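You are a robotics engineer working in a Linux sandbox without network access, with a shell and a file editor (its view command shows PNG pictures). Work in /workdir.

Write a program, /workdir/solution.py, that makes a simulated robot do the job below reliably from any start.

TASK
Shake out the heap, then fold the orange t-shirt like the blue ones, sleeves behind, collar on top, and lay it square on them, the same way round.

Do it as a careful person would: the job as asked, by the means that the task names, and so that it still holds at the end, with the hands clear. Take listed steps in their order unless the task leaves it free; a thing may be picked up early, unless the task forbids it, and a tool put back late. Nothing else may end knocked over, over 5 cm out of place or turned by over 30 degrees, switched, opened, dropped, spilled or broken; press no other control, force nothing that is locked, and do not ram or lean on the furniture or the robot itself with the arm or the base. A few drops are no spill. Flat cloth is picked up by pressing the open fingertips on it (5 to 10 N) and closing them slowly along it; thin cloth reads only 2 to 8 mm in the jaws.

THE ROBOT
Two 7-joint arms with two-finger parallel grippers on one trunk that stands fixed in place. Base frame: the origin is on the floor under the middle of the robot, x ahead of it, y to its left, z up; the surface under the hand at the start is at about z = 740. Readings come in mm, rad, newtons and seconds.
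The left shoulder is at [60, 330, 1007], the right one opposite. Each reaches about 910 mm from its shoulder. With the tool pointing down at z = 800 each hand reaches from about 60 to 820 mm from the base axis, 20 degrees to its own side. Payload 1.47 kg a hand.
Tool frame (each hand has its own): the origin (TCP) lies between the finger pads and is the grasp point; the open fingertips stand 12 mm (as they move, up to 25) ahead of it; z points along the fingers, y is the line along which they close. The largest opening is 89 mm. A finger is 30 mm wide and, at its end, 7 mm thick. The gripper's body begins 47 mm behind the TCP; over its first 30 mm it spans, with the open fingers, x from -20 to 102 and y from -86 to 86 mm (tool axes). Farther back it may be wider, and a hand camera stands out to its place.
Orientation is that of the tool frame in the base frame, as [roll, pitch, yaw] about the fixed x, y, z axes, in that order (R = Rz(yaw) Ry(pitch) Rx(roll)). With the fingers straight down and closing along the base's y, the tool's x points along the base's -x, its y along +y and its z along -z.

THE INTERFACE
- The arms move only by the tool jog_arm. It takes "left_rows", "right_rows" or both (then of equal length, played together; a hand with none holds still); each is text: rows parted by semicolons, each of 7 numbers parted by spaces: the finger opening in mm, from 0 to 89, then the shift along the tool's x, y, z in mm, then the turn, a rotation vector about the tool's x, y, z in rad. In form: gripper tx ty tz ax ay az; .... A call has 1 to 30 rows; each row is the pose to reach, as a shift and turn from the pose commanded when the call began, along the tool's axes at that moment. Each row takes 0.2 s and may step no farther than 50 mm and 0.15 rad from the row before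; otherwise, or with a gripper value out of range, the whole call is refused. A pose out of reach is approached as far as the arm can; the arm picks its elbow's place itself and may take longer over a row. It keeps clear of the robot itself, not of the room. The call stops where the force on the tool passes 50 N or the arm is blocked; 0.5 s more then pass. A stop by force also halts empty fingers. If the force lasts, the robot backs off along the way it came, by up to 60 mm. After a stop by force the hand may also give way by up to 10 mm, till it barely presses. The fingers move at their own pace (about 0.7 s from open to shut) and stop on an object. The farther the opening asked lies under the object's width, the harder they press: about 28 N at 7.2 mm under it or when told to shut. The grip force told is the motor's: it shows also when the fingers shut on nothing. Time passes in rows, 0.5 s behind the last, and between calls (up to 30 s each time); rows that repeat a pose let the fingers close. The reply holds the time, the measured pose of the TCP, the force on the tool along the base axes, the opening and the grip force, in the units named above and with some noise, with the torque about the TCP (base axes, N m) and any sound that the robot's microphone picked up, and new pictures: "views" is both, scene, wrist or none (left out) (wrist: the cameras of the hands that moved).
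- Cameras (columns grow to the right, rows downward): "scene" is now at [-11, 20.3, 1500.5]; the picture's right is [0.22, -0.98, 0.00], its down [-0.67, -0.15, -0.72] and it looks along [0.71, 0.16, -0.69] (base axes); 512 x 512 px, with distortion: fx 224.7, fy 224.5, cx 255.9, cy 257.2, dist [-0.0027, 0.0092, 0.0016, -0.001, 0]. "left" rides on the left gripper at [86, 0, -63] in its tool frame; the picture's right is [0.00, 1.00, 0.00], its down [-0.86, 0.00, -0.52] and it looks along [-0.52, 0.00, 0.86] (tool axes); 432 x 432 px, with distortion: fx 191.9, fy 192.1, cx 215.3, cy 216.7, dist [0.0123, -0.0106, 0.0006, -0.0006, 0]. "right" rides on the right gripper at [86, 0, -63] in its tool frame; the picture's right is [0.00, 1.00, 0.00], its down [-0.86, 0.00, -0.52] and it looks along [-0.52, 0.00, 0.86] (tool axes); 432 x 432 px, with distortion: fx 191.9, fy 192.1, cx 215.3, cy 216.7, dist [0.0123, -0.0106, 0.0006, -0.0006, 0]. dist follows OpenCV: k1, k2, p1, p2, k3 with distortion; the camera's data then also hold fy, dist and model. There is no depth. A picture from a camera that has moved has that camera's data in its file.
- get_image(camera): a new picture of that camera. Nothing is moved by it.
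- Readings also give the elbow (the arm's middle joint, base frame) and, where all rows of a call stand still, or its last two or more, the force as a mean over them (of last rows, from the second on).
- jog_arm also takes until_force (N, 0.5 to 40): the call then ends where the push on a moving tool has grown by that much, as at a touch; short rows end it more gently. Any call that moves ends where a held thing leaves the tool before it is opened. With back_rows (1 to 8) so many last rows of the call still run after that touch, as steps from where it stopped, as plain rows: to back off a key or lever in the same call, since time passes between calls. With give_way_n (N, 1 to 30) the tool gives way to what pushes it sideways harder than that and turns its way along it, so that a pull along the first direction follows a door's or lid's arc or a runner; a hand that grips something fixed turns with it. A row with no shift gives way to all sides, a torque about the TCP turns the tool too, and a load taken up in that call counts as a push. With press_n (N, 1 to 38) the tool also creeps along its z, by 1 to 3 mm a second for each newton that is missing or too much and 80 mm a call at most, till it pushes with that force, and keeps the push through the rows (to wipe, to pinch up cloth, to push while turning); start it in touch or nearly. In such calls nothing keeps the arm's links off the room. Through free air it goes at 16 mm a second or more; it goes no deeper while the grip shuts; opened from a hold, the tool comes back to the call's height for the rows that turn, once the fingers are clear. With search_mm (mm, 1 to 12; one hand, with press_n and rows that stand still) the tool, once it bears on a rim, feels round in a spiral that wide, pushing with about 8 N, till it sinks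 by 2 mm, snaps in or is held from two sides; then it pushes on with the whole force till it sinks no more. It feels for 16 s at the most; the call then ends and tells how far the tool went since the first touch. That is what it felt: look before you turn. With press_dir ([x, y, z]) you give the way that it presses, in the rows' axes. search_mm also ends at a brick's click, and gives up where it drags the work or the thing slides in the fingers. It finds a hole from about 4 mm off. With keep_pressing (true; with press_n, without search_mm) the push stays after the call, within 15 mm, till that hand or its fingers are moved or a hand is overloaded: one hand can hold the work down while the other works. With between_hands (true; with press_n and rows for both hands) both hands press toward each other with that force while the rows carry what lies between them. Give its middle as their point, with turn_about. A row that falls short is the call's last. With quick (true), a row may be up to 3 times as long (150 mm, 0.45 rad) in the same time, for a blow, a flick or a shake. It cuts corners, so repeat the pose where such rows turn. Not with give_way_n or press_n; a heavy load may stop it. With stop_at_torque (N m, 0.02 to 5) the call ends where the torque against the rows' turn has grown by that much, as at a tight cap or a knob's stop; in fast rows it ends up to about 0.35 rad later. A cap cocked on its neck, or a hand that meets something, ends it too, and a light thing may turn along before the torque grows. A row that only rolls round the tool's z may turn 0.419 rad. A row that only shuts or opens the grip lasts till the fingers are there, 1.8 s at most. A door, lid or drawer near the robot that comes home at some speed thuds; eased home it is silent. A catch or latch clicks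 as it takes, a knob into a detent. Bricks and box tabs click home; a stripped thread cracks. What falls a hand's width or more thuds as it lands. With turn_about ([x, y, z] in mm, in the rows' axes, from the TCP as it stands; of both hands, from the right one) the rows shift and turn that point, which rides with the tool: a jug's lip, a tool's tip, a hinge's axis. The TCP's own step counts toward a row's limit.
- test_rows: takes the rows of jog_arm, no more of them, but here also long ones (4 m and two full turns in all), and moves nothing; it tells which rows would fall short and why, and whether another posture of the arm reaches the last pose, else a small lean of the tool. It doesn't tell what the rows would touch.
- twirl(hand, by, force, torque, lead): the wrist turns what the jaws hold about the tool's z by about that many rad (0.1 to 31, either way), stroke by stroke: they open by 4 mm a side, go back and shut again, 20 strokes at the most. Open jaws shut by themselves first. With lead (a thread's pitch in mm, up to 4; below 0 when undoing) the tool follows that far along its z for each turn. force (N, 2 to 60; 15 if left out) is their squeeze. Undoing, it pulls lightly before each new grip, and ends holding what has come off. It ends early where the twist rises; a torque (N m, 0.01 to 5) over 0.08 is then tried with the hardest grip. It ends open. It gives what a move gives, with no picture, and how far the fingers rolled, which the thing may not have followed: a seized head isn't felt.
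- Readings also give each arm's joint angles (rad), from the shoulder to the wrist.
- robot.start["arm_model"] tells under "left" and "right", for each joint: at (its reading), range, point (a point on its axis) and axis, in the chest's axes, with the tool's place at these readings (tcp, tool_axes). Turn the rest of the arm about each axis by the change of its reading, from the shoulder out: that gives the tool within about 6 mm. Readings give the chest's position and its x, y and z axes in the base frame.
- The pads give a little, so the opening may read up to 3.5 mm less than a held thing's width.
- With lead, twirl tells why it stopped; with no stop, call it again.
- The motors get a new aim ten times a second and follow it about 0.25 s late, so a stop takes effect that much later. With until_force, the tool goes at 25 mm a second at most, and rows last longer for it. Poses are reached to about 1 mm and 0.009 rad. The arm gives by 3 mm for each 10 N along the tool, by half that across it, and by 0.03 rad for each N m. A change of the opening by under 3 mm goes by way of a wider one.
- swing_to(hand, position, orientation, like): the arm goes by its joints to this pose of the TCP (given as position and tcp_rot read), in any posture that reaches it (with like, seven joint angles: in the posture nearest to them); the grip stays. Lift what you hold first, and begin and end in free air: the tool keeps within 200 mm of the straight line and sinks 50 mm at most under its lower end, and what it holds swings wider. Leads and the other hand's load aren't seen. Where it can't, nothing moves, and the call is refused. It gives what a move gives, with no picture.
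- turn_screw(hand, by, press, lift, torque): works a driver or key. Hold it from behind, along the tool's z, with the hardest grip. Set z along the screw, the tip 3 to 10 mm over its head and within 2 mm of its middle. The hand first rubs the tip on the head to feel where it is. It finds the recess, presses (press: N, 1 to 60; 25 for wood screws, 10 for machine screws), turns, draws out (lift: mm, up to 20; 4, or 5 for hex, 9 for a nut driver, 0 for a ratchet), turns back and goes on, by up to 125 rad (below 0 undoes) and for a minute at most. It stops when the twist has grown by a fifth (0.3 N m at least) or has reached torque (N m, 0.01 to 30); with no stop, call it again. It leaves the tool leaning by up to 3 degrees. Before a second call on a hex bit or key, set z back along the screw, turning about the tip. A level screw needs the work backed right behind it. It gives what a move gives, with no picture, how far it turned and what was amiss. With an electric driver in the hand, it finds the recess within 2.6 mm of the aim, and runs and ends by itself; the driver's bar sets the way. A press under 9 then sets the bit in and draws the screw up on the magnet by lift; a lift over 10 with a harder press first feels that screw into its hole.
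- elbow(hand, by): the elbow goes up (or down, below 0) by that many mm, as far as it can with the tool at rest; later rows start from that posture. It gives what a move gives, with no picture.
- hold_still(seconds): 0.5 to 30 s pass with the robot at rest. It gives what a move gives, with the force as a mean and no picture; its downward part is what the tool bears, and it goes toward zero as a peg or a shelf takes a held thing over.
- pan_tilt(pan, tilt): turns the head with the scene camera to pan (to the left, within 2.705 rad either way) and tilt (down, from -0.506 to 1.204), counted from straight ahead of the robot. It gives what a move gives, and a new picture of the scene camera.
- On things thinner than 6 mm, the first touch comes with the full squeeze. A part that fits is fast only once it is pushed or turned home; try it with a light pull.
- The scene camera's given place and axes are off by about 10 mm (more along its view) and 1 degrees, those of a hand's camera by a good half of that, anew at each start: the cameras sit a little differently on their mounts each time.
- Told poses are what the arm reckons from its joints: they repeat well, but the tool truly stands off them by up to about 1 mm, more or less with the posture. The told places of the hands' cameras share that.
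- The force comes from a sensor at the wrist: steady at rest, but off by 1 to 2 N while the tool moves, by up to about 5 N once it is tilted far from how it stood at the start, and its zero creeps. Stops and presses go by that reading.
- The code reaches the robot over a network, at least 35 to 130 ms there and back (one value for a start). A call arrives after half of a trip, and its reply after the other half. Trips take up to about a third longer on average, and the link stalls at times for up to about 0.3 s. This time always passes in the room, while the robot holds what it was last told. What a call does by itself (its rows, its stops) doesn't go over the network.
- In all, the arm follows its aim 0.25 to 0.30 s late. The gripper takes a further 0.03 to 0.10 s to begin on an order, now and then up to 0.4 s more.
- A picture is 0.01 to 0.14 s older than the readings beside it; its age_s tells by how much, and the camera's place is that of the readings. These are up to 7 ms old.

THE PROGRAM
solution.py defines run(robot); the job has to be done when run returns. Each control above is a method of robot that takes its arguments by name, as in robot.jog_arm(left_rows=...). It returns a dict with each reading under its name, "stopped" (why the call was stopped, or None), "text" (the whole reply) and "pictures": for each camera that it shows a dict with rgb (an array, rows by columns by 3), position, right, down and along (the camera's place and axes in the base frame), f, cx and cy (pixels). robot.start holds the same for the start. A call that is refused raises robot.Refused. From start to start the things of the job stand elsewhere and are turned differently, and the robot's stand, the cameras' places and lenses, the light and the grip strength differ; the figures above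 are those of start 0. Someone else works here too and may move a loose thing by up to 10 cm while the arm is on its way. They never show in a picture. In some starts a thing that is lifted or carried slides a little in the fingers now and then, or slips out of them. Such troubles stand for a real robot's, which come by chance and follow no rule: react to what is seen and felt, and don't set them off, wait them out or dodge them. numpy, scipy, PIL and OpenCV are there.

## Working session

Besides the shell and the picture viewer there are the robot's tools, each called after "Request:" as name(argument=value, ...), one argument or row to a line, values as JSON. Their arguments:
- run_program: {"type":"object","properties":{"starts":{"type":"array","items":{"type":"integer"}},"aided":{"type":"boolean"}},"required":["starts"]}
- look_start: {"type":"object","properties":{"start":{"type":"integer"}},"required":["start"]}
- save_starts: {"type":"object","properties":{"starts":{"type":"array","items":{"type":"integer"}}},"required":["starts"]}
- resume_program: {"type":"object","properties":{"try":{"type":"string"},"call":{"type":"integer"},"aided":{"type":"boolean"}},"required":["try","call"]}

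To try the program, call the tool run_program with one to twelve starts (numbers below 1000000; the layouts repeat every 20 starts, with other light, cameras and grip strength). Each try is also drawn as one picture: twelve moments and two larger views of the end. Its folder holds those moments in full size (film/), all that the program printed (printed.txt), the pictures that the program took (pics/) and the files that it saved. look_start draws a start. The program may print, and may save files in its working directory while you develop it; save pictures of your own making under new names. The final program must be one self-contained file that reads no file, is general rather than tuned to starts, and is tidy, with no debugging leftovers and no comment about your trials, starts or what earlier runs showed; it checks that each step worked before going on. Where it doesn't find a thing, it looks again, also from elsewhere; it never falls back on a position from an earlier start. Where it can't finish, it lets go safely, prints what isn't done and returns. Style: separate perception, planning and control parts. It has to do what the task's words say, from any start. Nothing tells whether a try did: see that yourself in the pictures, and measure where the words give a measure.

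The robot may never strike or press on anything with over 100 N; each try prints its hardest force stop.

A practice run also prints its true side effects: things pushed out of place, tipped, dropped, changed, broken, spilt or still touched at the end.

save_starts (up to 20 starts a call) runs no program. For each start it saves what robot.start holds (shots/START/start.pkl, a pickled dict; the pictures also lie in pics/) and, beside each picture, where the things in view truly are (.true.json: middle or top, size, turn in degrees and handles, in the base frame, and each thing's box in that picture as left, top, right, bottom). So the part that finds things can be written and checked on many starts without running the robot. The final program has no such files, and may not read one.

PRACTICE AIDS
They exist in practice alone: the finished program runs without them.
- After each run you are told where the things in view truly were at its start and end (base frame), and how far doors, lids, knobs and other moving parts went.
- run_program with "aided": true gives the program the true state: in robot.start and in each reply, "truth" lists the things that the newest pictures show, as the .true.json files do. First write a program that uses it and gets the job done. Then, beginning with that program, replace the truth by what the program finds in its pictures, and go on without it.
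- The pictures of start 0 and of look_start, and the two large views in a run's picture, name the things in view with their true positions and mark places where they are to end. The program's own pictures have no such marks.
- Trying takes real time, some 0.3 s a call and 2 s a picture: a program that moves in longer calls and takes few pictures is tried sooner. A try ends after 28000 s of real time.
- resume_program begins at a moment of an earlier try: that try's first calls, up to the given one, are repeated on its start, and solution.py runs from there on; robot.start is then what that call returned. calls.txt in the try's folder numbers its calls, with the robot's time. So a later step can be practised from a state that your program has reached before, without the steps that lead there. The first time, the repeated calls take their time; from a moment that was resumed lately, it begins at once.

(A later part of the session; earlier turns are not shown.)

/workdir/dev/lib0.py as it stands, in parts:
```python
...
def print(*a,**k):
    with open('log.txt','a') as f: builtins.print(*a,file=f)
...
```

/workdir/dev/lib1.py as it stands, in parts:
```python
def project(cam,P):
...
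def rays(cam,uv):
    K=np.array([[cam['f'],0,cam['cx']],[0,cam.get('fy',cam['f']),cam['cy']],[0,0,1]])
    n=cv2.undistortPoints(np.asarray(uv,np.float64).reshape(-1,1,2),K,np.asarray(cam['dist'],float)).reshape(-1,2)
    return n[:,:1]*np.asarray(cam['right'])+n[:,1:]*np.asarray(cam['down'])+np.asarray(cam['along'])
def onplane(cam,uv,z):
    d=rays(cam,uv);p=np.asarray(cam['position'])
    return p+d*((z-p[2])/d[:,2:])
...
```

View /workdir/pics/m.png

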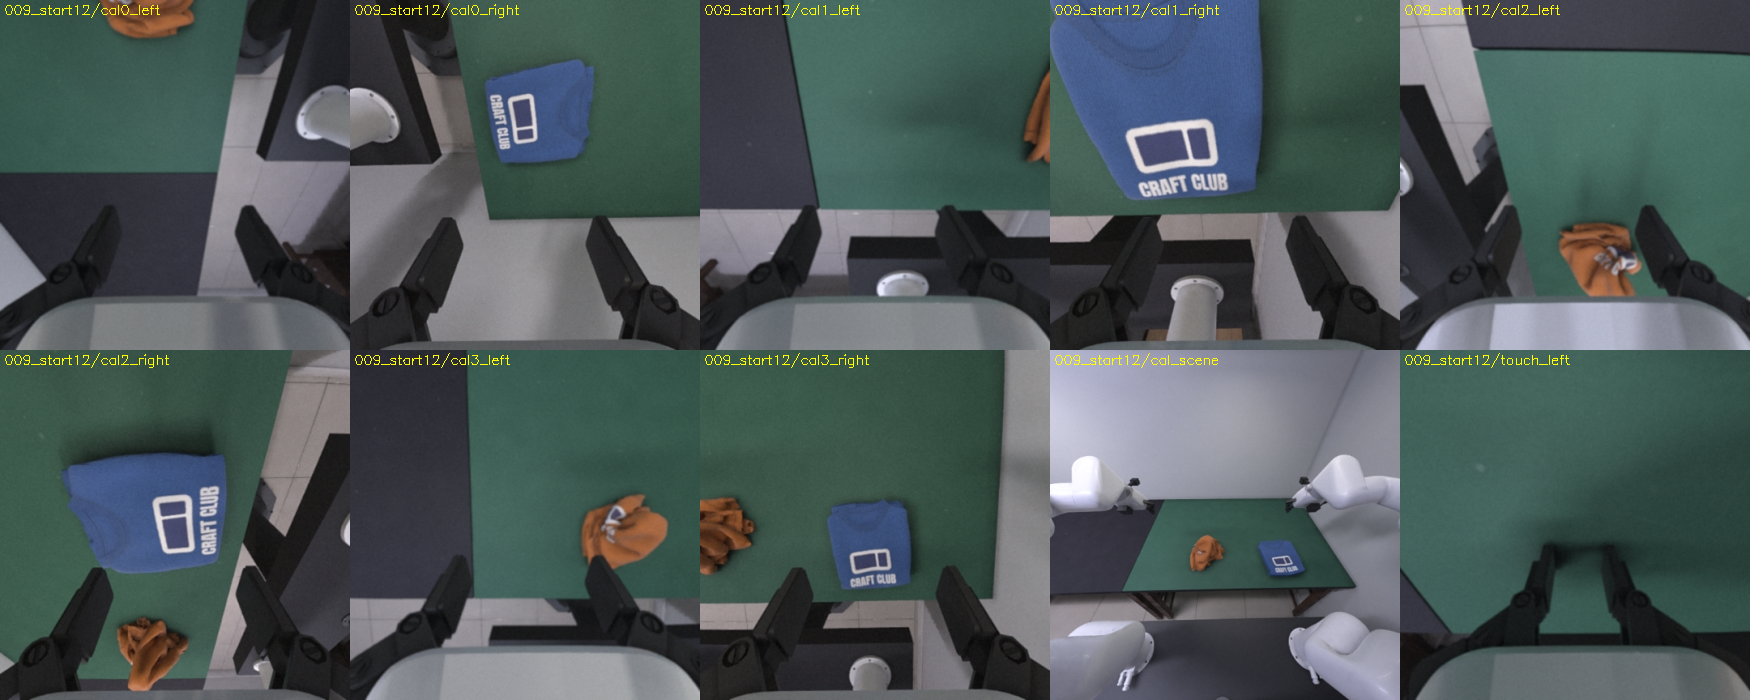

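```bash
cd /workdir; ls; ls dev runs; cat dev/lib0.py
```

```text
dev
pics
runs
shots
solution.py
start0
dev:
e1.py
e2.py
e3.py
e4.py
e5.py
e6.py
e7.py
e8.py
fake.py
go.sh
lib0.py
lib1.py
mont.py
raw.py
topview.py
tv.py

runs:
002_start0
003_start0
003_start1
003_start8
004_start0
004_start1
004_start12
004_start2
004_start3
004_start5
004_start8
004_start9
005_start12
006_start12
007_start12
008_start12
009_start12
009_start3
009_start9
import time, pickle, os
import numpy as np, cv2
from scipy.spatial.transform import Rotation as Rot

HANDS=('left','right')
import builtins
def print(*a,**k):
    with open('log.txt','a') as f: builtins.print(*a,file=f)
TABLE=740.
TIP=25.
SH={'left':np.array([60,330,1007.]),'right':np.array([60,-330,1007.])}
SG={'left':1,'right':-1}
OTHER={'left':'right','right':'left'}
FLIP=Rot.from_matrix(np.diag([-1.,1,-1]))
def wrist_reach(h,p,z):
    q=np.asarray(p)-(246.6+TIP)*z-SH[h];a=q@z
    return np.hypot(np.linalg.norm(q-a*z)-76,a)
def tool_rot(h,s,lim=625):
    """s=[x,y,z,yaw,tx,ty]; (tx,ty) way and size of the fingers' lean; more lean is added as reach needs"""
    R0=Rot.from_rotvec([s[5],-s[4],0])*Rot.from_euler('z',s[3])*FLIP
    z0=R0.apply([0,0,-1.])*-1
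    if wrist_reach(h,s[:3],z0)<lim: return R0
    d=s[:2]-SH[h][:2];d=d/np.linalg.norm(d);ax=np.array([d[1],-d[0],0])
    lo,hi=0,1.7
    for _ in range(14):
        a=(lo+hi)/2
        z=z0*np.cos(a)+np.cross(ax,z0)*np.sin(a)+ax*(ax@z0)*(1-np.cos(a))
        if wrist_reach(h,s[:3],z)<lim: hi=a
        else: lo=a
    return Rot.from_rotvec(hi*ax)*R0
def W(p=None,yaw=None,grip=None,lean=None): return dict(p=p,yaw=yaw,grip=grip,lean=lean)
STD=('time_s','left_','right_','chest','head','left joints','right joints')
class Rig:
    def __init__(s,robot):
        s.r=robot; s.last=robot.start; s.grip={h:(float(round(s.last[h+'_width'])) if s.last[h+'_width']>20 else 0.0) for h in HANDS}
        s.t0=time.time(); s.st={}; s.R={}
        for h in HANDS: s.resync(h)
    def resync(s,h):
        R=s.rot(h); z=R.apply([0,0,1.]); a=np.arccos(np.clip(-z[2],-1,1)); t=z[:2]/max(np.linalg.norm(z[:2]),1e-9)*a
        x=(Rot.from_rotvec([t[1],-t[0],0]).inv()*R).apply([-1.,0,0]); yaw=np.arctan2(x[1],x[0])
        ref=s.st[h][3] if h in s.st else SG[h]*(s.last[h+'_joint angles'][6]+2.6)
        yaw+=2*np.pi*np.round((ref-yaw)/2/np.pi)
        s.st[h]=np.r_[s.pos(h),yaw,t]; s.R[h]=R
    def pos(s,h): return np.array(s.last[h+'_position'],float)+s.rot(h).apply([0,0,TIP])
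    def rot(s,h): return Rot.from_euler('xyz',s.last[h+'_tcp_rot'])
    def width(s,h): return s.last[h+'_width']
    def note(s,rep,tag=''):
        s.last={**s.last,**rep}
        l=s.last
        print(f"[{time.time()-s.t0:6.1f}s sim {l['time_s']:.1f}] {tag}",*[f"{h[0]}:{np.round(s.pos(h)).astype(int).tolist()} w{l[h+'_width']} F{l[h+'_ft_force']}" for h in HANDS],*[x[:90] for x in rep['text'].split('\n') if not x.startswith(STD) and not x.startswith('truth')],flush=True)
        return rep
    def move(s,left=None,right=None,step=45.,turn=0.14,tag='',views=None,**kw):
        ways={h:w for h,w in (('left',left),('right',right)) if w}
        n=max(len(w) for w in ways.values())
        cur={h:s.st[h].copy() for h in ways}; grip={h:s.grip[h] for h in ways}
        path={h:[] for h in ways}
        if kw.get('quick') and turn==0.14: turn=0.4
        for i in range(n):
            st=step[i] if isinstance(step,(list,tuple)) else step
            tg={};cost=np.zeros(12);u=np.linspace(0,1,13)
            for h,w in ways.items():
                q=w[min(i,len(w)-1)];t=cur[h].copy()
                if q['p'] is not None: t[:3]=q['p'];t[4:]=0
                if q['yaw'] is not None: t[3]=q['yaw']
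                if q['lean'] is not None: t[4:]=q['lean']
                if q['grip'] is not None: grip[h]=q['grip']
                tg[h]=t
                Rs=Rot.concatenate([tool_rot(h,cur[h]+(t-cur[h])*v) for v in u])
                cost=np.maximum(cost,np.maximum(np.linalg.norm(t[:3]-cur[h][:3])/12/st,(Rs[:-1].inv()*Rs[1:]).magnitude()/turn*1.02))
            c=np.r_[0,np.cumsum(cost+1e-9)];k=max(1,int(np.ceil(c[-1]-1e-4)))
            for v in np.interp(np.arange(1,k+1)/k*c[-1],c,u):
                for h in ways:
                    q=cur[h]+(tg[h]-cur[h])*v;path[h].append((q,tool_rot(h,q),grip[h]))
            cur=tg
        m=len(next(iter(path.values())))
        for a in range(0,m,30):
            args={}
            for h in ways:
                R0=s.R[h];p0=s.st[h][:3]-R0.apply([0,0,TIP])
                args[h+'_rows']='; '.join(' '.join(f'{v:.4f}' for v in [g,*R0.inv().apply(q[:3]-R.apply([0,0,TIP])-p0),*(R0.inv()*R).as_rotvec()]) for q,R,g in path[h][a:a+30])
            if views and a+30>=m: args['views']=views
            rep=s.note(s.r.jog_arm(**args,**kw),tag)
            short=False
            for h in ways:
                q,R,g=path[h][a:a+30][-1]; s.st[h]=q.copy(); s.R[h]=R; s.grip[h]=g
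                if (R.inv()*s.rot(h)).magnitude()>0.04: s.resync(h); short=True
                elif 'press_n' in kw: s.st[h][:3]=s.pos(h)+R.apply([0,0,1])*0.3*abs(s.last[h+'_ft_force'][2])
                elif np.linalg.norm(q[:3]-s.pos(h))>6 or rep['stopped']: s.st[h][:3]=s.pos(h); short=True
            if short or rep['stopped']: print('SHORT'); break
        return rep
    def pic(s,cam,name=None):
        rep=s.r.get_image(camera=cam)
        p=rep['pictures'][cam]
        t=[t for t in rep.get('truth',[]) if 'orange' in t['name']]
        s.tee=t[0] if t else None
        if name: pickle.dump(dict(p,truth=rep.get('truth'),state={k:v for k,v in s.last.items() if k not in('pictures','text')}),open(name+'.pkl','wb'))
        print('pic',cam,name,*([s.tee['own_corners'],s.tee['neck'],s.tee['lies_open']] if t else []))
        return p
```

```bash
cd /workdir; cat dev/lib1.py; cat dev/e8.py; cat dev/go.sh; cat dev/tv.py; cat dev/raw.py; cat dev/topview.py
```

```text
def project(cam,P):
    P=np.asarray(P,float)-np.asarray(cam['position'])
    x=P@np.asarray(cam['right']);y=P@np.asarray(cam['down']);z=P@np.asarray(cam['along'])
    bad=z<1e-3
    z=np.maximum(z,1e-3);x=x/z;y=y/z
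    k1,k2,p1,p2,k3=cam.get('dist',[0]*5)
    r2=np.minimum(x*x+y*y,4);s=1+k1*r2+k2*r2*r2+k3*r2**3
    xd=x*s+2*p1*x*y+p2*(r2+2*x*x);yd=y*s+p1*(r2+2*y*y)+2*p2*x*y
    uv=np.stack([cam['f']*xd+cam['cx'],cam.get('fy',cam['f'])*yd+cam['cy']],-1)
    uv[bad]=-1000
    return np.clip(uv,-1e4,1e4)
def rays(cam,uv):
    K=np.array([[cam['f'],0,cam['cx']],[0,cam.get('fy',cam['f']),cam['cy']],[0,0,1]])
    n=cv2.undistortPoints(np.asarray(uv,np.float64).reshape(-1,1,2),K,np.asarray(cam['dist'],float)).reshape(-1,2)
    return n[:,:1]*np.asarray(cam['right'])+n[:,1:]*np.asarray(cam['down'])+np.asarray(cam['along'])
def onplane(cam,uv,z):
    d=rays(cam,uv);p=np.asarray(cam['position'])
    return p+d*((z-p[2])/d[:,2:])
def orange(rgb):
    r,g,b=[rgb[...,i].astype(np.float32) for i in range(3)]
    m=((r>1.25*g)&(r>1.6*b)&(r>60)&(g>0.9*b)).astype(np.uint8)
    n,l,st,_=cv2.connectedComponentsWithStats(m)
    if n<2: return m
    return (l==1+np.argmax(st[1:,4])).astype(np.uint8)
def cloth_pts(cam,z=TABLE+4):
    v,u=np.nonzero(orange(cam['rgb']))
    return onplane(cam,np.c_[u,v],z)

def tee(rep):
    return [t for t in rep['truth'] if 'orange' in t['name']][0]
def yaw_for(h,ang):
    """yaw near the middle of the range whose closing line has direction ang"""
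    y=ang-np.pi/2; mid=SG[h]*(np.pi+0.3)
    return y+np.pi*np.round((mid-y)/np.pi)
def unit(v): v=np.asarray(v,float); return v/np.linalg.norm(v)
def perp(v): return np.array([-v[1],v[0]])
def zdir(lean):
    a=np.linalg.norm(lean); return np.r_[np.asarray(lean)*np.sinc(a/np.pi),-np.cos(a)]
def reach_lean(h,p,n,tilt=0.0,least=0.0):
    side=perp(n); side=side*np.sign(side@(np.asarray(p[:2])-SH[h][:2]))
    for a in np.arange(least,1.0,0.02):
        if wrist_reach(h,p,zdir(side*a+n*tilt))<618: break
    return side*a+n*tilt,a
def pinch(g,targets,w=40,depth=22,force=7,thick=2,tilt=0.0,least=0.0,high=55,yaws=None,stay=1.0):
    """targets: hand -> (edge point, inward direction)"""
    over={};close={}
    for h,(e,n) in targets.items():
        n=unit(n);e=np.asarray(e,float)[:2];yaw=yaws[h] if yaws else yaw_for(h,np.arctan2(n[1],n[0]))
        lean,a=reach_lean(h,[*(e+n*depth),TABLE],n,tilt,least)
        def tip(v,dz=0): return [*(e+n*(depth-w/2+stay*(w-v)/2)),TABLE+15*np.sin(a)+(v/2+7)*np.sin(tilt)+dz]
        over[h]=[W(tip(w,high),yaw,w,lean),W(tip(w,thick+1.5),yaw,w,lean)]
        close[h]=[(np.array(tip(v))-tip(w)+[0,0,0.0],v,lean) for v in (w,w,w*.75,w*.5,w*.25,0,0)]
    g.move(**over,tag='over',quick=True,step=[90,30])
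    g.move(**{h:[W(g.st[h][:3]+d+[1.2*(i in(0,len(c)-1)),0,0],grip=v,lean=l) for i,(d,v,l) in enumerate(c)] for h,c in close.items()},tag='close',press_n=force)
def hang_len(cam,top):
    v,u=np.nonzero(orange(cam['rgb']));d=rays(cam,np.c_[u,v]);c=np.asarray(cam['position'])
    n=np.r_[top[:2]-c[:2],0];P=c+d*(((top-c)@n)/(d@n))[:,None]
    return top[2]-np.percentile(P[:,2],0.3)

def frame(t):
    h0,h1,c0,c1=[np.array(q[:2]) for q in t['own_corners']];n=np.array(t['neck'][:2])
    v=(h0+h1)/2-n;v/=np.linalg.norm(v);u=np.array([-v[1],v[0]]);o=n-v*10
    return o,u,v
def arc(p0,p1,zend,rise=0.3,lean=0.0,n=4):
    p0=np.array(p0);p1=np.array(p1);d=p1[:2]-p0[:2];D=np.linalg.norm(d);out=[]
    for a in np.linspace(0,np.pi,n+1)[1:]:
        f=(1-np.cos(a))/2
        out.append(W([*(p0[:2]+d*f),p0[2]+(zend-p0[2])*f+rise*D*np.sin(a)+(12 if a<3 else 0)],lean=-d/D*lean*f))
    return out
def overview(g,name,h='left',y=100):
    g.move(**{h:[W([500,y,1060],SG[h]*np.pi,89,lean=[0.45,0])],OTHER[h]:[W([450,-SG[h]*350,1000],-SG[h]*np.pi,40)]},quick=True,step=120)
    return g.pic(h,name)
def run(robot):
    g=Rig(robot)
    g.note(robot.pan_tilt(pan=0.0,tilt=0.8),'pan')
    for k,(p,yaw,lean) in enumerate([((430,350,1060),0.5,0),((400,400,870),1.0,0.1),((430,380,900),1.5,0),((520,350,1060),1.0,0.45)]):
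        g.move(**{h:[W([p[0],SG[h]*p[1],p[2]],SG[h]*yaw*np.pi,89,lean=[lean,0])] for h in HANDS},quick=True,step=100)
        for h in HANDS: g.pic(h,f'cal{k}_{h}')
    g.pic('scene','cal_scene')
    for w in (89,60,40,20,0):
        g.move(left=[W([420,350,TABLE+30],np.pi,w)],right=[W([350,-80,TABLE+30],-np.pi,w)],quick=True,step=100) if w==89 else g.move(**{h:[W(g.st[h][:3]+[0,0,12],grip=w)]*2 for h in HANDS})
        g.move(**{h:[W(g.st[h][:3]+[0,0,-5*(w==89)*6])]*1+[W()]*10 for h in HANDS},press_n=5,tag=f'touch{w}')
        if w==40:
            for h in HANDS: g.pic(h,f'touch_{h}')
    g.move(**{h:[W(g.st[h][:3]+[0,0,80])] for h in HANDS})
cd /workdir; cat dev/lib0.py dev/lib1.py dev/$1.py > solution.py; python3 dev/fake.py 2>&1 | tail -5; date
import sys,pickle,cv2,numpy as np
sys.path.insert(0,'/workdir/dev')
from topview import *
# usage: tv.py out cols scale files...
out,cols,s=sys.argv[1],int(sys.argv[2]),float(sys.argv[3])
ims=[]
import os
X0,X1,Y0,Y1=eval(os.environ.get("BOX","200,900,-300,500"));Z=float(os.environ.get("Z",744))
for f in sys.argv[4:]:
    p=pickle.load(open(f,'rb'))
    im=grid(topview(p,Z,X0,X1,Y0,Y1,s),X1,Y1,s)
    for t in p.get('truth') or []:
        if 'orange' in t['name']:
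            for k,q in enumerate(t['own_corners']+[t['neck']]):
                c=(int((Y1-q[1])/s),int((X1-q[0])/s));cv2.circle(im,c,3,(0,255,255),-1);cv2.putText(im,['h0','h1','c0','c1','n'][k],(c[0]+4,c[1]),0,0.4,(0,255,255),1)
    cv2.putText(im,f.replace('runs/','')[:-4],(40,im.shape[0]-6),0,0.45,(255,255,255),1)
    ims.append(im[...,::-1])
while len(ims)%cols: ims.append(np.zeros_like(ims[0]))
cv2.imwrite(out,np.vstack([np.hstack(ims[i:i+cols]) for i in range(0,len(ims),cols)]))
import sys,pickle,cv2,numpy as np
# usage: raw.py out cols size crop(x0,y0,x1,y1|-) files
out,cols,size,crop=sys.argv[1],int(sys.argv[2]),int(sys.argv[3]),sys.argv[4]
ims=[]
for f in sys.argv[5:]:
    im=pickle.load(open(f,'rb'))['rgb'][...,::-1]
    if crop!='-':
        a=[int(v) for v in crop.split(',')];im=im[a[1]:a[3],a[0]:a[2]]
    s=size/im.shape[1];im=cv2.resize(im,None,fx=s,fy=s,interpolation=cv2.INTER_CUBIC if s>1 else cv2.INTER_AREA)
    cv2.putText(im,f.replace('runs/','')[:-4],(4,14),0,0.45,(0,255,255),1);ims.append(im)
H=max(i.shape[0] for i in ims);Wd=max(i.shape[1] for i in ims)
ims=[cv2.copyMakeBorder(i,0,H-i.shape[0],0,Wd-i.shape[1],0) for i in ims]
while len(ims)%cols: ims.append(np.zeros_like(ims[0]))
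cv2.imwrite(out,np.vstack([np.hstack(ims[i:i+cols]) for i in range(0,len(ims),cols)]))
import numpy as np, cv2
def project(cam,P):
    P=np.asarray(P,float)-np.asarray(cam['position'])
    x=P@np.asarray(cam['right']);y=P@np.asarray(cam['down']);z=P@np.asarray(cam['along'])
    z=np.maximum(z,1e-3)
    x=x/z;y=y/z
    k1,k2,p1,p2,k3=cam.get('dist',[0]*5)
    r2=np.minimum(x*x+y*y,4);s=1+k1*r2+k2*r2*r2+k3*r2**3
    xd=x*s+2*p1*x*y+p2*(r2+2*x*x);yd=y*s+p1*(r2+2*y*y)+2*p2*x*y
    return np.stack([cam['f']*xd+cam['cx'],cam.get('fy',cam['f'])*yd+cam['cy']],-1)
def topview(cam,z=740,x0=150,x1=1150,y0=-900,y1=800,s=2.0):
    xs=np.arange(x1,x0,-s);ys=np.arange(y1,y0,-s)
    X,Y=np.meshgrid(xs,ys,indexing='ij')
    uv=project(cam,np.stack([X,Y,np.full_like(X,z)],-1)).astype(np.float32)
    return cv2.remap(cam['rgb'],uv[...,0],uv[...,1],cv2.INTER_CUBIC)
def grid(im,x1=1150,y1=800,s=2.0,step=100):
    im=im.copy()
    for x in range(0,x1,step):
        r=int((x1-x)/s)
        if r<im.shape[0]:
            cv2.line(im,(0,r),(8,r),(255,255,0),1);cv2.putText(im,str(x),(10,r+4),0,0.35,(255,255,0),1)
    for y in range(-1000,y1,step):
        c=int((y1-y)/s)
        cv2.line(im,(c,0),(c,8),(255,255,0),1);cv2.putText(im,str(y),(c-12,20),0,0.35,(255,255,0),1)
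    return im
```

```bash
cd /workdir; cat dev/e5.py; echo ------; cat dev/e6.py; echo -----; cat dev/e7.py; echo ----; cat dev/e3.py; cat dev/fake.py; python3 dev/raw.py pics/a.png 5 380 - runs/009_start12/cal*_left.pkl runs/009_start12/cal_scene.pkl runs/009_start12/cal*_right.pkl
```

```text
def run(robot):
    g=Rig(robot)
    Y={'left':np.pi,'right':-np.pi}
    y={h:g.pos(h)[1] for h in HANDS}
    g.move(**{h:[W([480,y[h],1050]),W([330,y[h],1150]),W([330,y[h],1150]),W([370,y[h],1110]),W([700,y[h],820]),W([740,y[h]-SG[h]*10,785]),W(grip=45),W([730,y[h],900])] for h in HANDS},tag='relay')
    g.pic('scene','rel')
    H=sorted(g.tee['own_corners'][:2],key=lambda q:-q[1])
    pinch(g,{h:(np.array(q[:2])+[8,-SG[h]*20],SG[h]*1.5*np.pi) for h,q in zip(HANDS,H)})
    for h in HANDS: g.pic(h,'pinch_'+h)
    D=g.pos('left')[1]-g.pos('right')[1]
    g.move(**{h:[W(g.pos(h)+[0,0,40]),W([470,100+SG[h]*(D/2-10),1000]),W([300,100+SG[h]*D/2,1260])] for h in HANDS},tag='lift')
    g.pic('scene','hang')
    g.move(**{h:[W([340,100+SG[h]*D/2,1200]),W([720,100+SG[h]*D/2,820]),W([790,100+SG[h]*D/2,778],lean=[-0.1,0])] for h in HANDS},tag='lay')
    g.pic('scene','laid')
    g.move(**{h:[W(g.pos(h)+[5,0,0],grip=20),W(g.pos(h)+[20,0,10],grip=30),W(g.pos(h)+[20,0,80])] for h in HANDS},tag='release')
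    g.move(left=[W([500,110,1080],Y['left'],89,lean=[0.45,0])],right=[W([450,-330,1000],Y['right'],40)],quick=True,step=90)
    g.pic('scene','flat');g.pic('left','flat_left')
------
def run(robot):
    g=Rig(robot)
    g.pic('left');o,u,v=frame(g.tee)
    for h in HANDS:
        s=SG[h];yaw=s*np.pi+np.arctan2(v[1],v[0])
        if h=='right': g.move(left=[W([450,400,1000],np.pi,40)],right=[W([450,-150,900],-np.pi,40)],quick=True,step=120)
        for name,(a,b),rise in (('hem',(158,465),0.3),('sleeve',(205,135),0.33)):
            p0=o+s*u*a+v*b;p1=o+s*u*(2*105-a+6)+v*b
            pinch(g,{h:(p0,yaw)})
            g.move(**{h:arc(g.pos(h),p1,TABLE+38,rise,lean=0.5)},tag='fold',step=30)
            g.pic('scene',h+name+'_held')
            P=g.st[h][:3];le=g.st[h][4:].copy()
            g.move(**{h:[W(P+[*(-s*u*4),0],grip=22,lean=le),W(P+[*(-s*u*25),8],grip=22,lean=le),W(P+[*(-s*u*30),70],grip=40)]},tag='release',step=25)
            g.pic('scene',h+name)
        overview(g,h+'_done')
-----
def run(robot):
    g=Rig(robot)
    g.move(left=[W([600,250,900],np.pi,40)],right=[W([600,-100,900],-np.pi,40)],quick=True,step=120)
    pinch(g,{'left':([820,200],[-1,-0.8]),'right':([830,0],[-1,0.8])},w=44,depth=32,thick=3,tilt=0.06,least=0.2)
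    for h in HANDS: g.pic(h,'pinch_'+h)
    ways={}
    for h in HANDS:
        p=g.pos(h);y=98+SG[h]*86;sd=np.array([0,-SG[h]*0.25])
        ways[h]=[W([p[0]-10,y,790],lean=sd),W([730,y,880],lean=sd),W([600,y,930],SG[h]*1.5*np.pi,lean=sd),W([470,y,880],lean=sd+[0.2,0]),W([385,y,790],lean=sd+[0.4,0]),W([365,y,756],lean=sd+[0.5,0])]
    g.move(**ways,tag='half',step=35)
    g.pic('scene','half_held')
    g.move(**{h:[W(g.st[h][:3]+[-3,0,0],grip=22,lean=g.st[h][4:]),W(g.st[h][:3]+[-30,0,2],grip=22,lean=g.st[h][4:]),W(g.st[h][:3]+[-35,SG[h]*20,70],grip=30,lean=g.st[h][4:])] for h in HANDS},tag='release',step=25)
    w=overview(g,'half')
    P=cloth_pts(w,TABLE+10);yc=(np.percentile(P[:,1],1)+np.percentile(P[:,1],99))/2;xf=np.percentile(P[abs(P[:,1]-yc)<30,0],99.5)
    print('fold',xf,yc)
    g.move(left=[W([450,400,1000],np.pi,40)],right=[W([500,-50,900],-1.5*np.pi,50)],quick=True,step=120)
    pinch(g,{'right':([xf,yc],[-1,0])},w=50,depth=36,thick=5,tilt=0.15,least=0.3)
    g.pic('right','packet_pinch')
    g.move(right=[W([xf-40,yc,820],lean=[-0.1,0.2]),W([xf-130,yc,950]),W([xf-200,yc,1060])],step=35,tag='lift')
    g.pic('scene','packet_hang')
    c=np.array([468,-341.]);a=np.radians(6);v=np.array([np.cos(a),np.sin(a)]);T=781;yaw=-1.5*np.pi+a
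    g.move(right=[W([*(c+v*150),1070],yaw)],step=30,tag='carry')
    g.pic('scene','packet_over')
    g.move(right=[W([*(c+v*130),T+235]),W([*(c+v*20),T+125],lean=v*0.3),W([*(c-v*60),T+45],lean=v*0.6),W([*(c-v*100),T+16],lean=v*0.8)],step=25,tag='lay')
    g.pic('scene','packet_laid')
    P=g.st['right'][:3];le=g.st['right'][4:].copy()
    g.move(right=[W(P+[*(-v*3),0],grip=28,lean=le),W(P+[*(-v*45),0],lean=le),W(P+[*(-v*55),80],lean=le)],step=20,tag='release')
    g.move(right=[W([440,-341,1000],-np.pi,89,lean=[0.45,0])],quick=True,step=90)
    g.pic('right','end');g.pic('scene','end_scene')
----
def run(robot):
    g=Rig(robot)
    g.note(robot.pan_tilt(pan=0.0,tilt=0.75),'pan')
    Y={'left':np.pi,'right':-np.pi}
    g.move(left=[W([520,100,1000],Y['left'],40,lean=[0.3,0])],right=[W([450,-330,1000],Y['right'],40)],tag='roll',quick=True,step=100)
    w=g.pic('left','heap');P=cloth_pts(w,TABLE+15);c=P.mean(0)
    r=np.hypot(*(P-c)[:,:2].T);tip=P[np.argsort(-r)[:10]].mean(0);d=(c-tip)[:2];d/=np.linalg.norm(d)
    xy=tip[:2]+d*22;print('first',xy)
    pinch(g,{'left':(xy,yaw_for('left',np.arctan2(d[1],d[0])+np.pi/2))})
    g.move(left=[W([*xy,900]),W([500,60,1350],Y['left'])],tag='lift',quick=True,step=80)
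    a,b='left','right'
    for k in range(2):
        H=g.pos(a)
        g.move(**{a:[W(H+[0,0,-90]),W(H),W(H+[0,0,-90]),W(H)]+[W(H)]*3},quick=True,step=100,tag='shake')
        p=g.pic('scene',f'hang{k}')
        L=hang_len(p,g.pos(a)); print('len',L,[H[2]-q[2] for q in g.tee['own_corners']])
        s=SG[a]
        g.move(**{a:[W([500,s*20,TABLE+L-10]),W([500,s*160,TABLE+L-130]),W([500,s*330,max(TABLE+L-260,TABLE+120)])]},step=45,tag='lay')
        g.move(**{b:[W([500,-s*30,920],Y[b],40,lean=[0.3,0])]},quick=True,step=90,tag='look')
        p=g.pic('scene',f'lay{k}')
        w=g.pic(b,f'layw{k}')
        P=cloth_pts(w);P=P[np.hypot(P[:,0]-500,P[:,1])<300]
        tip=P[np.argsort(s*P[:,1])[:20]].mean(0)
        near=P[np.hypot(*(P[:,:2]-tip[:2]).T)<50].mean(0); d=(near-tip)[:2]; d/=np.linalg.norm(d)
        print('tip',tip,d)
        xy=tip[:2]+d*22
        pinch(g,{b:(xy,Y[b])})
        g.pic(b,f'pinch{k}')
        if k==0:
            g.move(**{a:[W(grip=50),W(grip=50),W([430,s*360,1100],Y[a],40),W([430,s*360,1100],Y[a],40)],b:[W([*xy,800]),W([*xy,850]),W([500,-s*60,1050]),W([500,-s*60,1400])]},tag='lift',quick=True,step=80)
            a,b=b,a
    D=L-70
    g.move(**{h:[W([520,SG[h]*D/2,1180],Y[h])] for h in HANDS},tag='both')
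    g.pic('scene','two0')
    g.move(**{h:[W([520,SG[h]*(D/2+70),1180],Y[h])] for h in HANDS},until_force=4,step=5,tag='stretch')
    g.pic('scene','two1')
    D=g.pos('left')[1]-g.pos('right')[1]-20
    g.move(**{h:[W([380,SG[h]*D/2+100,1130]),W([400,SG[h]*D/2+100,1000]),W([640,SG[h]*D/2+100,830])] for h in HANDS},tag='lay2')
    g.pic('scene','two2')
import pickle,sys,numpy as np,os
from scipy.spatial.transform import Rotation as Rot
class Fake:
    """kinematic stand-in that only checks the rows' form"""
    class Refused(Exception): pass
    def __init__(s,i=0):
        s.start=pickle.load(open(f'/workdir/shots/{i}/start.pkl','rb'))
        import json
        s.start['truth']=json.load(open(f'/workdir/shots/{i}/pics/000_scene.true.json'))['things']
        s.s=dict(s.start)
    def rep(s): return dict(s.s,text='',stopped=None)
    def pan_tilt(s,**k): return s.rep()
    def hold_still(s,**k): return s.rep()
    def get_image(s,camera): return s.rep()
    def jog_arm(s,**k):
        f=3 if k.get('quick') else 1
        for h in('left','right'):
            if h+'_rows' not in k: continue
            rows=np.array([[float(v) for v in r.split()] for r in k[h+'_rows'].split(';')]);assert len(rows)<=30
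            pp=np.zeros(3);pr=Rot.identity()
            for r in rows:
                R=Rot.from_rotvec(r[4:]);assert np.linalg.norm(r[1:4]-pp)<=50*f,('step',r);assert (pr.inv()*R).magnitude()<=0.15*f,('turn',(pr.inv()*R).magnitude());assert 0<=r[0]<=89
                pp=r[1:4];pr=R
            R0=Rot.from_euler('xyz',s.s[h+'_tcp_rot'])
            s.s[h+'_position']=list(np.array(s.s[h+'_position'])+R0.apply(pp));s.s[h+'_tcp_rot']=list((R0*pr).as_euler('xyz'));s.s[h+'_width']=max(rows[-1,0],4)
        s.s['time_s']+=len(rows)*.2+.6
        return s.rep()
if __name__=='__main__':
    sys.path.insert(0,'/workdir');os.makedirs('/tmp/f',exist_ok=True);os.chdir('/tmp/f')
    import solution;solution.run(Fake())
```

View /workdir/pics/a.png

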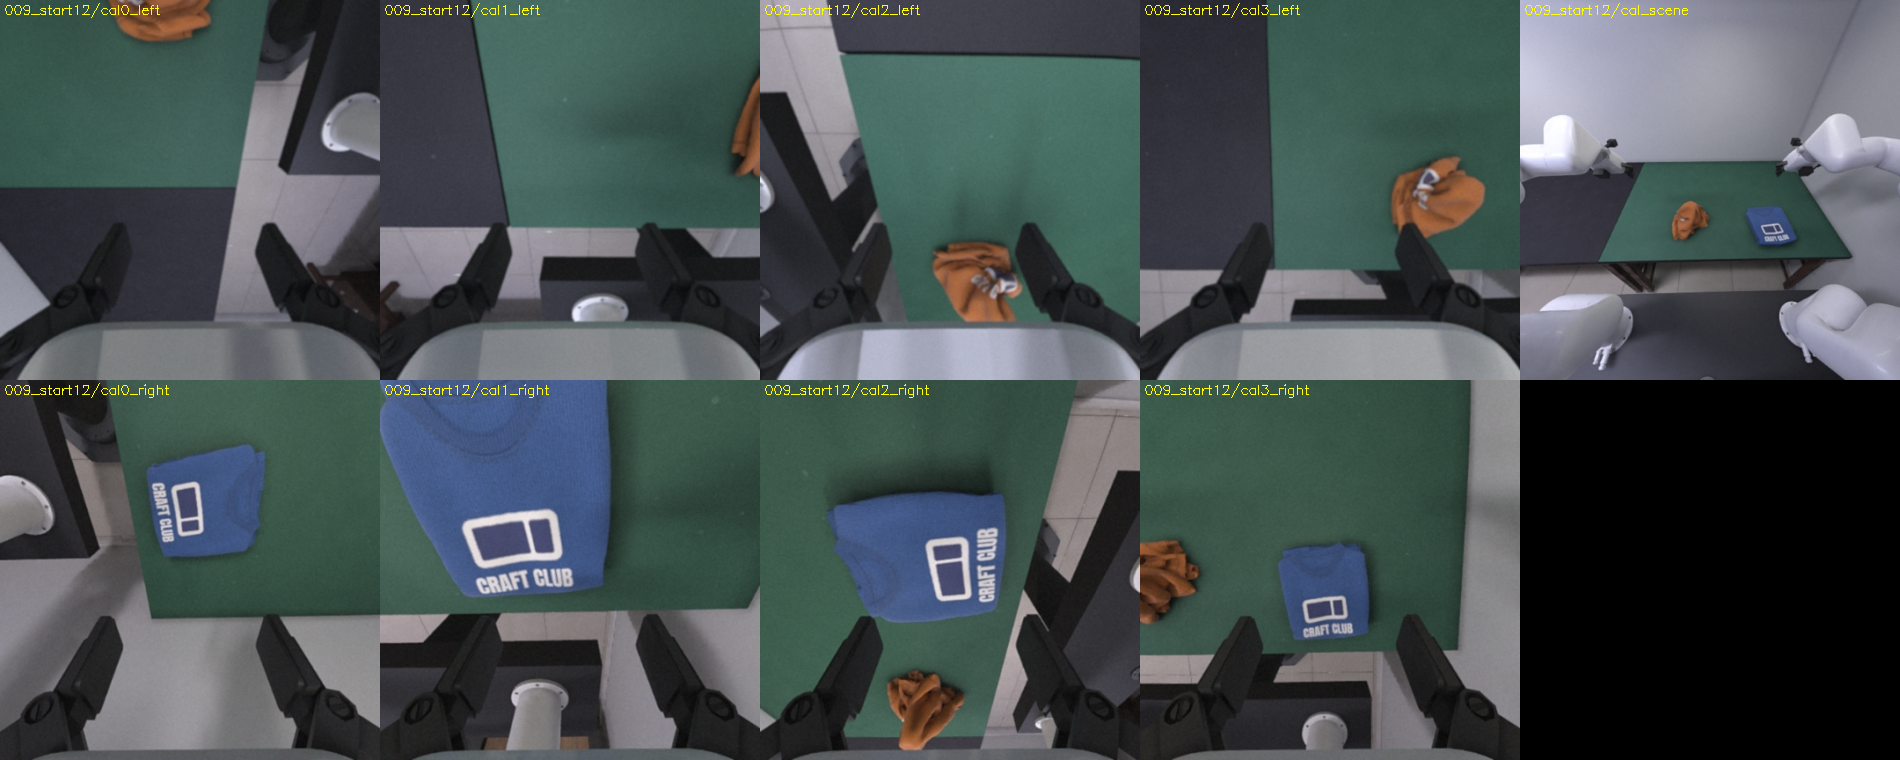

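```bash
cd /workdir; cat > dev/calib.py <<'EOF'
from scipy.optimize import least_squares
from scipy.ndimage import map_coordinates
def corrected(cam,fix):
    A=np.array([cam['right'],cam['down'],cam['along']],float).T
    B=A@Rot.from_rotvec(fix[:3]).as_matrix()
    return dict(cam,position=np.asarray(cam['position'])+A@fix[3:],right=B[:,0],down=B[:,1],along=B[:,2])
def table_rim(rgb):
    f=cv2.GaussianBlur(rgb.astype(np.float32),(0,0),0.8)
    r,g,b=f[...,0],f[...,1],f[...,2]
    green=g-0.7*r-0.3*b
    m=((green>0.14*g)&(g>25)&(g>b*0.97)).astype(np.uint8)
    m=cv2.morphologyEx(m,cv2.MORPH_OPEN,np.ones((5,5),np.uint8))
    cs,_=cv2.findContours(m,cv2.RETR_EXTERNAL,cv2.CHAIN_APPROX_NONE)
    out=[]
    for c in cs:
        c=c[:,0].astype(float)
        if len(c)<200: continue
        t=np.roll(c,-5,0)-np.roll(c,5,0);t/=np.linalg.norm(t,axis=1,keepdims=True)+1e-9
        n=np.c_[-t[:,1],t[:,0]]
        ok=(c.min(1)>6)&(c.max(1)<len(m)-7)
        c,n=c[ok][::3],n[ok][::3]
        s=np.arange(-4,4.1,0.5)
        q=c[:,None]+n[:,None]*s[None,:,None]
        v=map_coordinates(green,[q[...,1],q[...,0]],order=1)
        a,z=v[:,:3].mean(1),v[:,-3:].mean(1)
        good=(a-z>0.6*a)&(a-z<1.5*a)&(a>8)
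        w=(v-z[:,None])/np.where(good,a-z,1)[:,None]
        d=s[0]-0.25+0.5*w.sum(1)
        out.append((c+n*d[:,None])[good])
    return np.vstack(out) if out else np.zeros((0,2))
CAMS=('left','right','scene')
SIG=np.r_[[0.008]*3,[4]*3,[0.008]*3,[4]*3,[0.014]*3,[8,8,16]]
def calibrate(views,verbose=False):
    data=[]
    for name,cam in views:
        uv=table_rim(cam['rgb'])
        if len(uv)<10: continue
        A=np.array([cam['right'],cam['down'],cam['along']],float).T
        d=rays(cam,uv)@A
        data.append((CAMS.index(name),A,np.asarray(cam['position'],float),d,uv,cam))
    def points(x):
        out=[];sc=[]
        for k,A,p,d,uv,cam in data:
            f=x[6*k:6*k+6]*SIG[6*k:6*k+6]
            D=d@(A@Rot.from_rotvec(f[:3]).as_matrix()).T;o=p+A@f[3:]
            t=(TABLE-o[2])/np.minimum(D[:,2],-1e-3)
            out.append(o[:2]+D[:,:2]*t[:,None]);sc.append(t/cam['f']*np.linalg.norm(D,axis=1)/np.maximum(-D[:,2],0.05))
        P=np.vstack(out);c,s=np.cos(x[22]),np.sin(x[22])
        return P@np.array([[c,-s],[s,c]]),np.concatenate(sc)
    x=np.r_[np.zeros(18),300,1100,-690,510,0]
    P,sc=points(x)
    for j,(ax,lo) in enumerate([(0,300),(0,1100),(1,-690),(1,510)]):
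        v=P[abs(P[:,ax]-lo)<90,ax]
        if len(v)>10: x[18+j]=np.median(v)
    for gate in (40,15,6):
        P,sc=points(x)
        E=np.c_[P[:,0],P[:,0],P[:,1],P[:,1]]-x[18:22]
        j=np.argmin(abs(E),1);e=E[np.arange(len(j)),j];ok=abs(e)<gate*np.maximum(1,sc/3)
        def res(x):
            Q,_=points(x)
            r=((Q[np.arange(len(j)),j//2]-x[18+j])/sc)[ok]
            r=np.sign(r)*np.sqrt(np.log1p((r/(gate/8))**2))*(gate/8)
            return np.r_[r,x[:18]*0.8,(x[18:22]-[300,1100,-690,510])/200,x[22]/0.2]
        x=least_squares(res,x,x_scale=np.r_[np.ones(18),5,5,5,5,0.005],max_nfev=15).x
    if verbose:
        r=res(x)[:-23];print('n',ok.sum(),len(ok),'rms',r.std().round(2),'table',x[18:].round(3),[int((ok&(j==i)).sum()) for i in range(4)])
        print((x[:18]*SIG).reshape(3,6).round(4))
    return {n:(x[:18]*SIG)[6*k:6*k+6] for k,n in enumerate(CAMS)},x[18:]
EOF
cat > dev/t_cal.py <<'EOF'
import sys,pickle,numpy as np,cv2,time,glob
from scipy.spatial.transform import Rotation as Rot
TABLE=740.
src=open('/workdir/dev/lib1.py').read();exec(src[:src.index('def tee')]);exec(open('/workdir/dev/calib.py').read())
np.set_printoptions(suppress=True,linewidth=160)
ims=[]
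for s in (12,3,9):
    V=[(h,pickle.load(open(f'/workdir/runs/009_start{s}/cal{k}_{h}.pkl','rb'))) for k in range(4) for h in('left','right')]+[('scene',pickle.load(open(f'/workdir/runs/009_start{s}/cal_scene.pkl','rb')))]
    t=time.time();fix,tab=calibrate(V,True);print(time.time()-t)
    for sub in ([0,1,4,5,8],[0,1,6,7,8],[0,1,2,3,8],[6,7,8]):
        f2,_=calibrate([V[i] for i in sub])
        G=np.array([[x,y,740] for x in (350,550,750) for y in (-350,-100,200)],float)
        print(sub,[np.abs(onplane(corrected(V[i][1],f2[V[i][0]]),project(corrected(V[i][1],fix[V[i][0]]),G+[0,y,0]),740)-G-[0,y,0]).max().round(1) for i,y in ((6,400),(7,-250),(8,0))])
    pile=[t for t in V[-1][1]['truth'] if 'orange' not in t['name']]
    print(pile)
    row=[]
    for i in (1,3,5,7,8):
        n,c=V[i];c=corrected(c,fix[n]);p=pile[0]
        cx,cy=p.get('top',p.get('middle'))[:2]
        X,Y=np.meshgrid(cx+np.arange(170,-170,-1.),cy+np.arange(170,-170,-1.),indexing='ij')
        uv=project(c,np.stack([X,Y,X*0+779],-1)).astype(np.float32)
        im=cv2.remap(c['rgb'],uv[...,0],uv[...,1],cv2.INTER_CUBIC);im[170,::4]=255;im[::4,170]=255;row.append(im)
    ims.append(np.hstack(row))
cv2.imwrite('/workdir/pics/a.png',np.vstack(ims)[...,::-1])
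EOF
python3 dev/t_cal.py
```

```text
n 1644 2357 rms 0.28 table [ 296.226 1088.139 -692.65   504.605    0.001] [888, 68, 226, 462]
[[ -0.0015   0.0076  -0.0045  -3.1707   3.0493 -10.8175]
 [ -0.0067  -0.0015   0.013    1.0995  -3.0921   2.506 ]
 [  0.0098   0.0184   0.0122   5.6722  -4.7634   8.2651]]
0.24266672134399414
[0, 1, 4, 5, 8] [np.float64(6.4), np.float64(3.1), np.float64(2.5)]
[0, 1, 6, 7, 8] [np.float64(7.6), np.float64(3.7), np.float64(4.0)]
[0, 1, 2, 3, 8] [np.float64(6.8), np.float64(3.2), np.float64(4.1)]
[6, 7, 8] [np.float64(7.3), np.float64(5.3), np.float64(4.5)]
[{'name': 'folded club t-shirt', 'centre': [468.0, -341.0, 771.0], 'size': [215.0, 244.0, 21.0], 'yaw': -84.0, 'tilt': 0, 'foot_top_z': [761.0, 781.0]}, {'name': 'folded club t-shirt', 'centre': [478.0, -334.0, 750.0], 'size': [215.0, 244.0, 21.0], 'yaw': -85.0, 'tilt': 0, 'foot_top_z': [738.0, 762.0]}]Traceback (most recent call last):
  File "/workdir/dev/t_cal.py", line 19, in <module>
    cx,cy=p.get('top',p.get('middle'))[:2]
          ~~~~~~~~~~~~~~~~~~~~~~~~~~~~^^^^
TypeError: 'NoneType' object is not subscriptable
```

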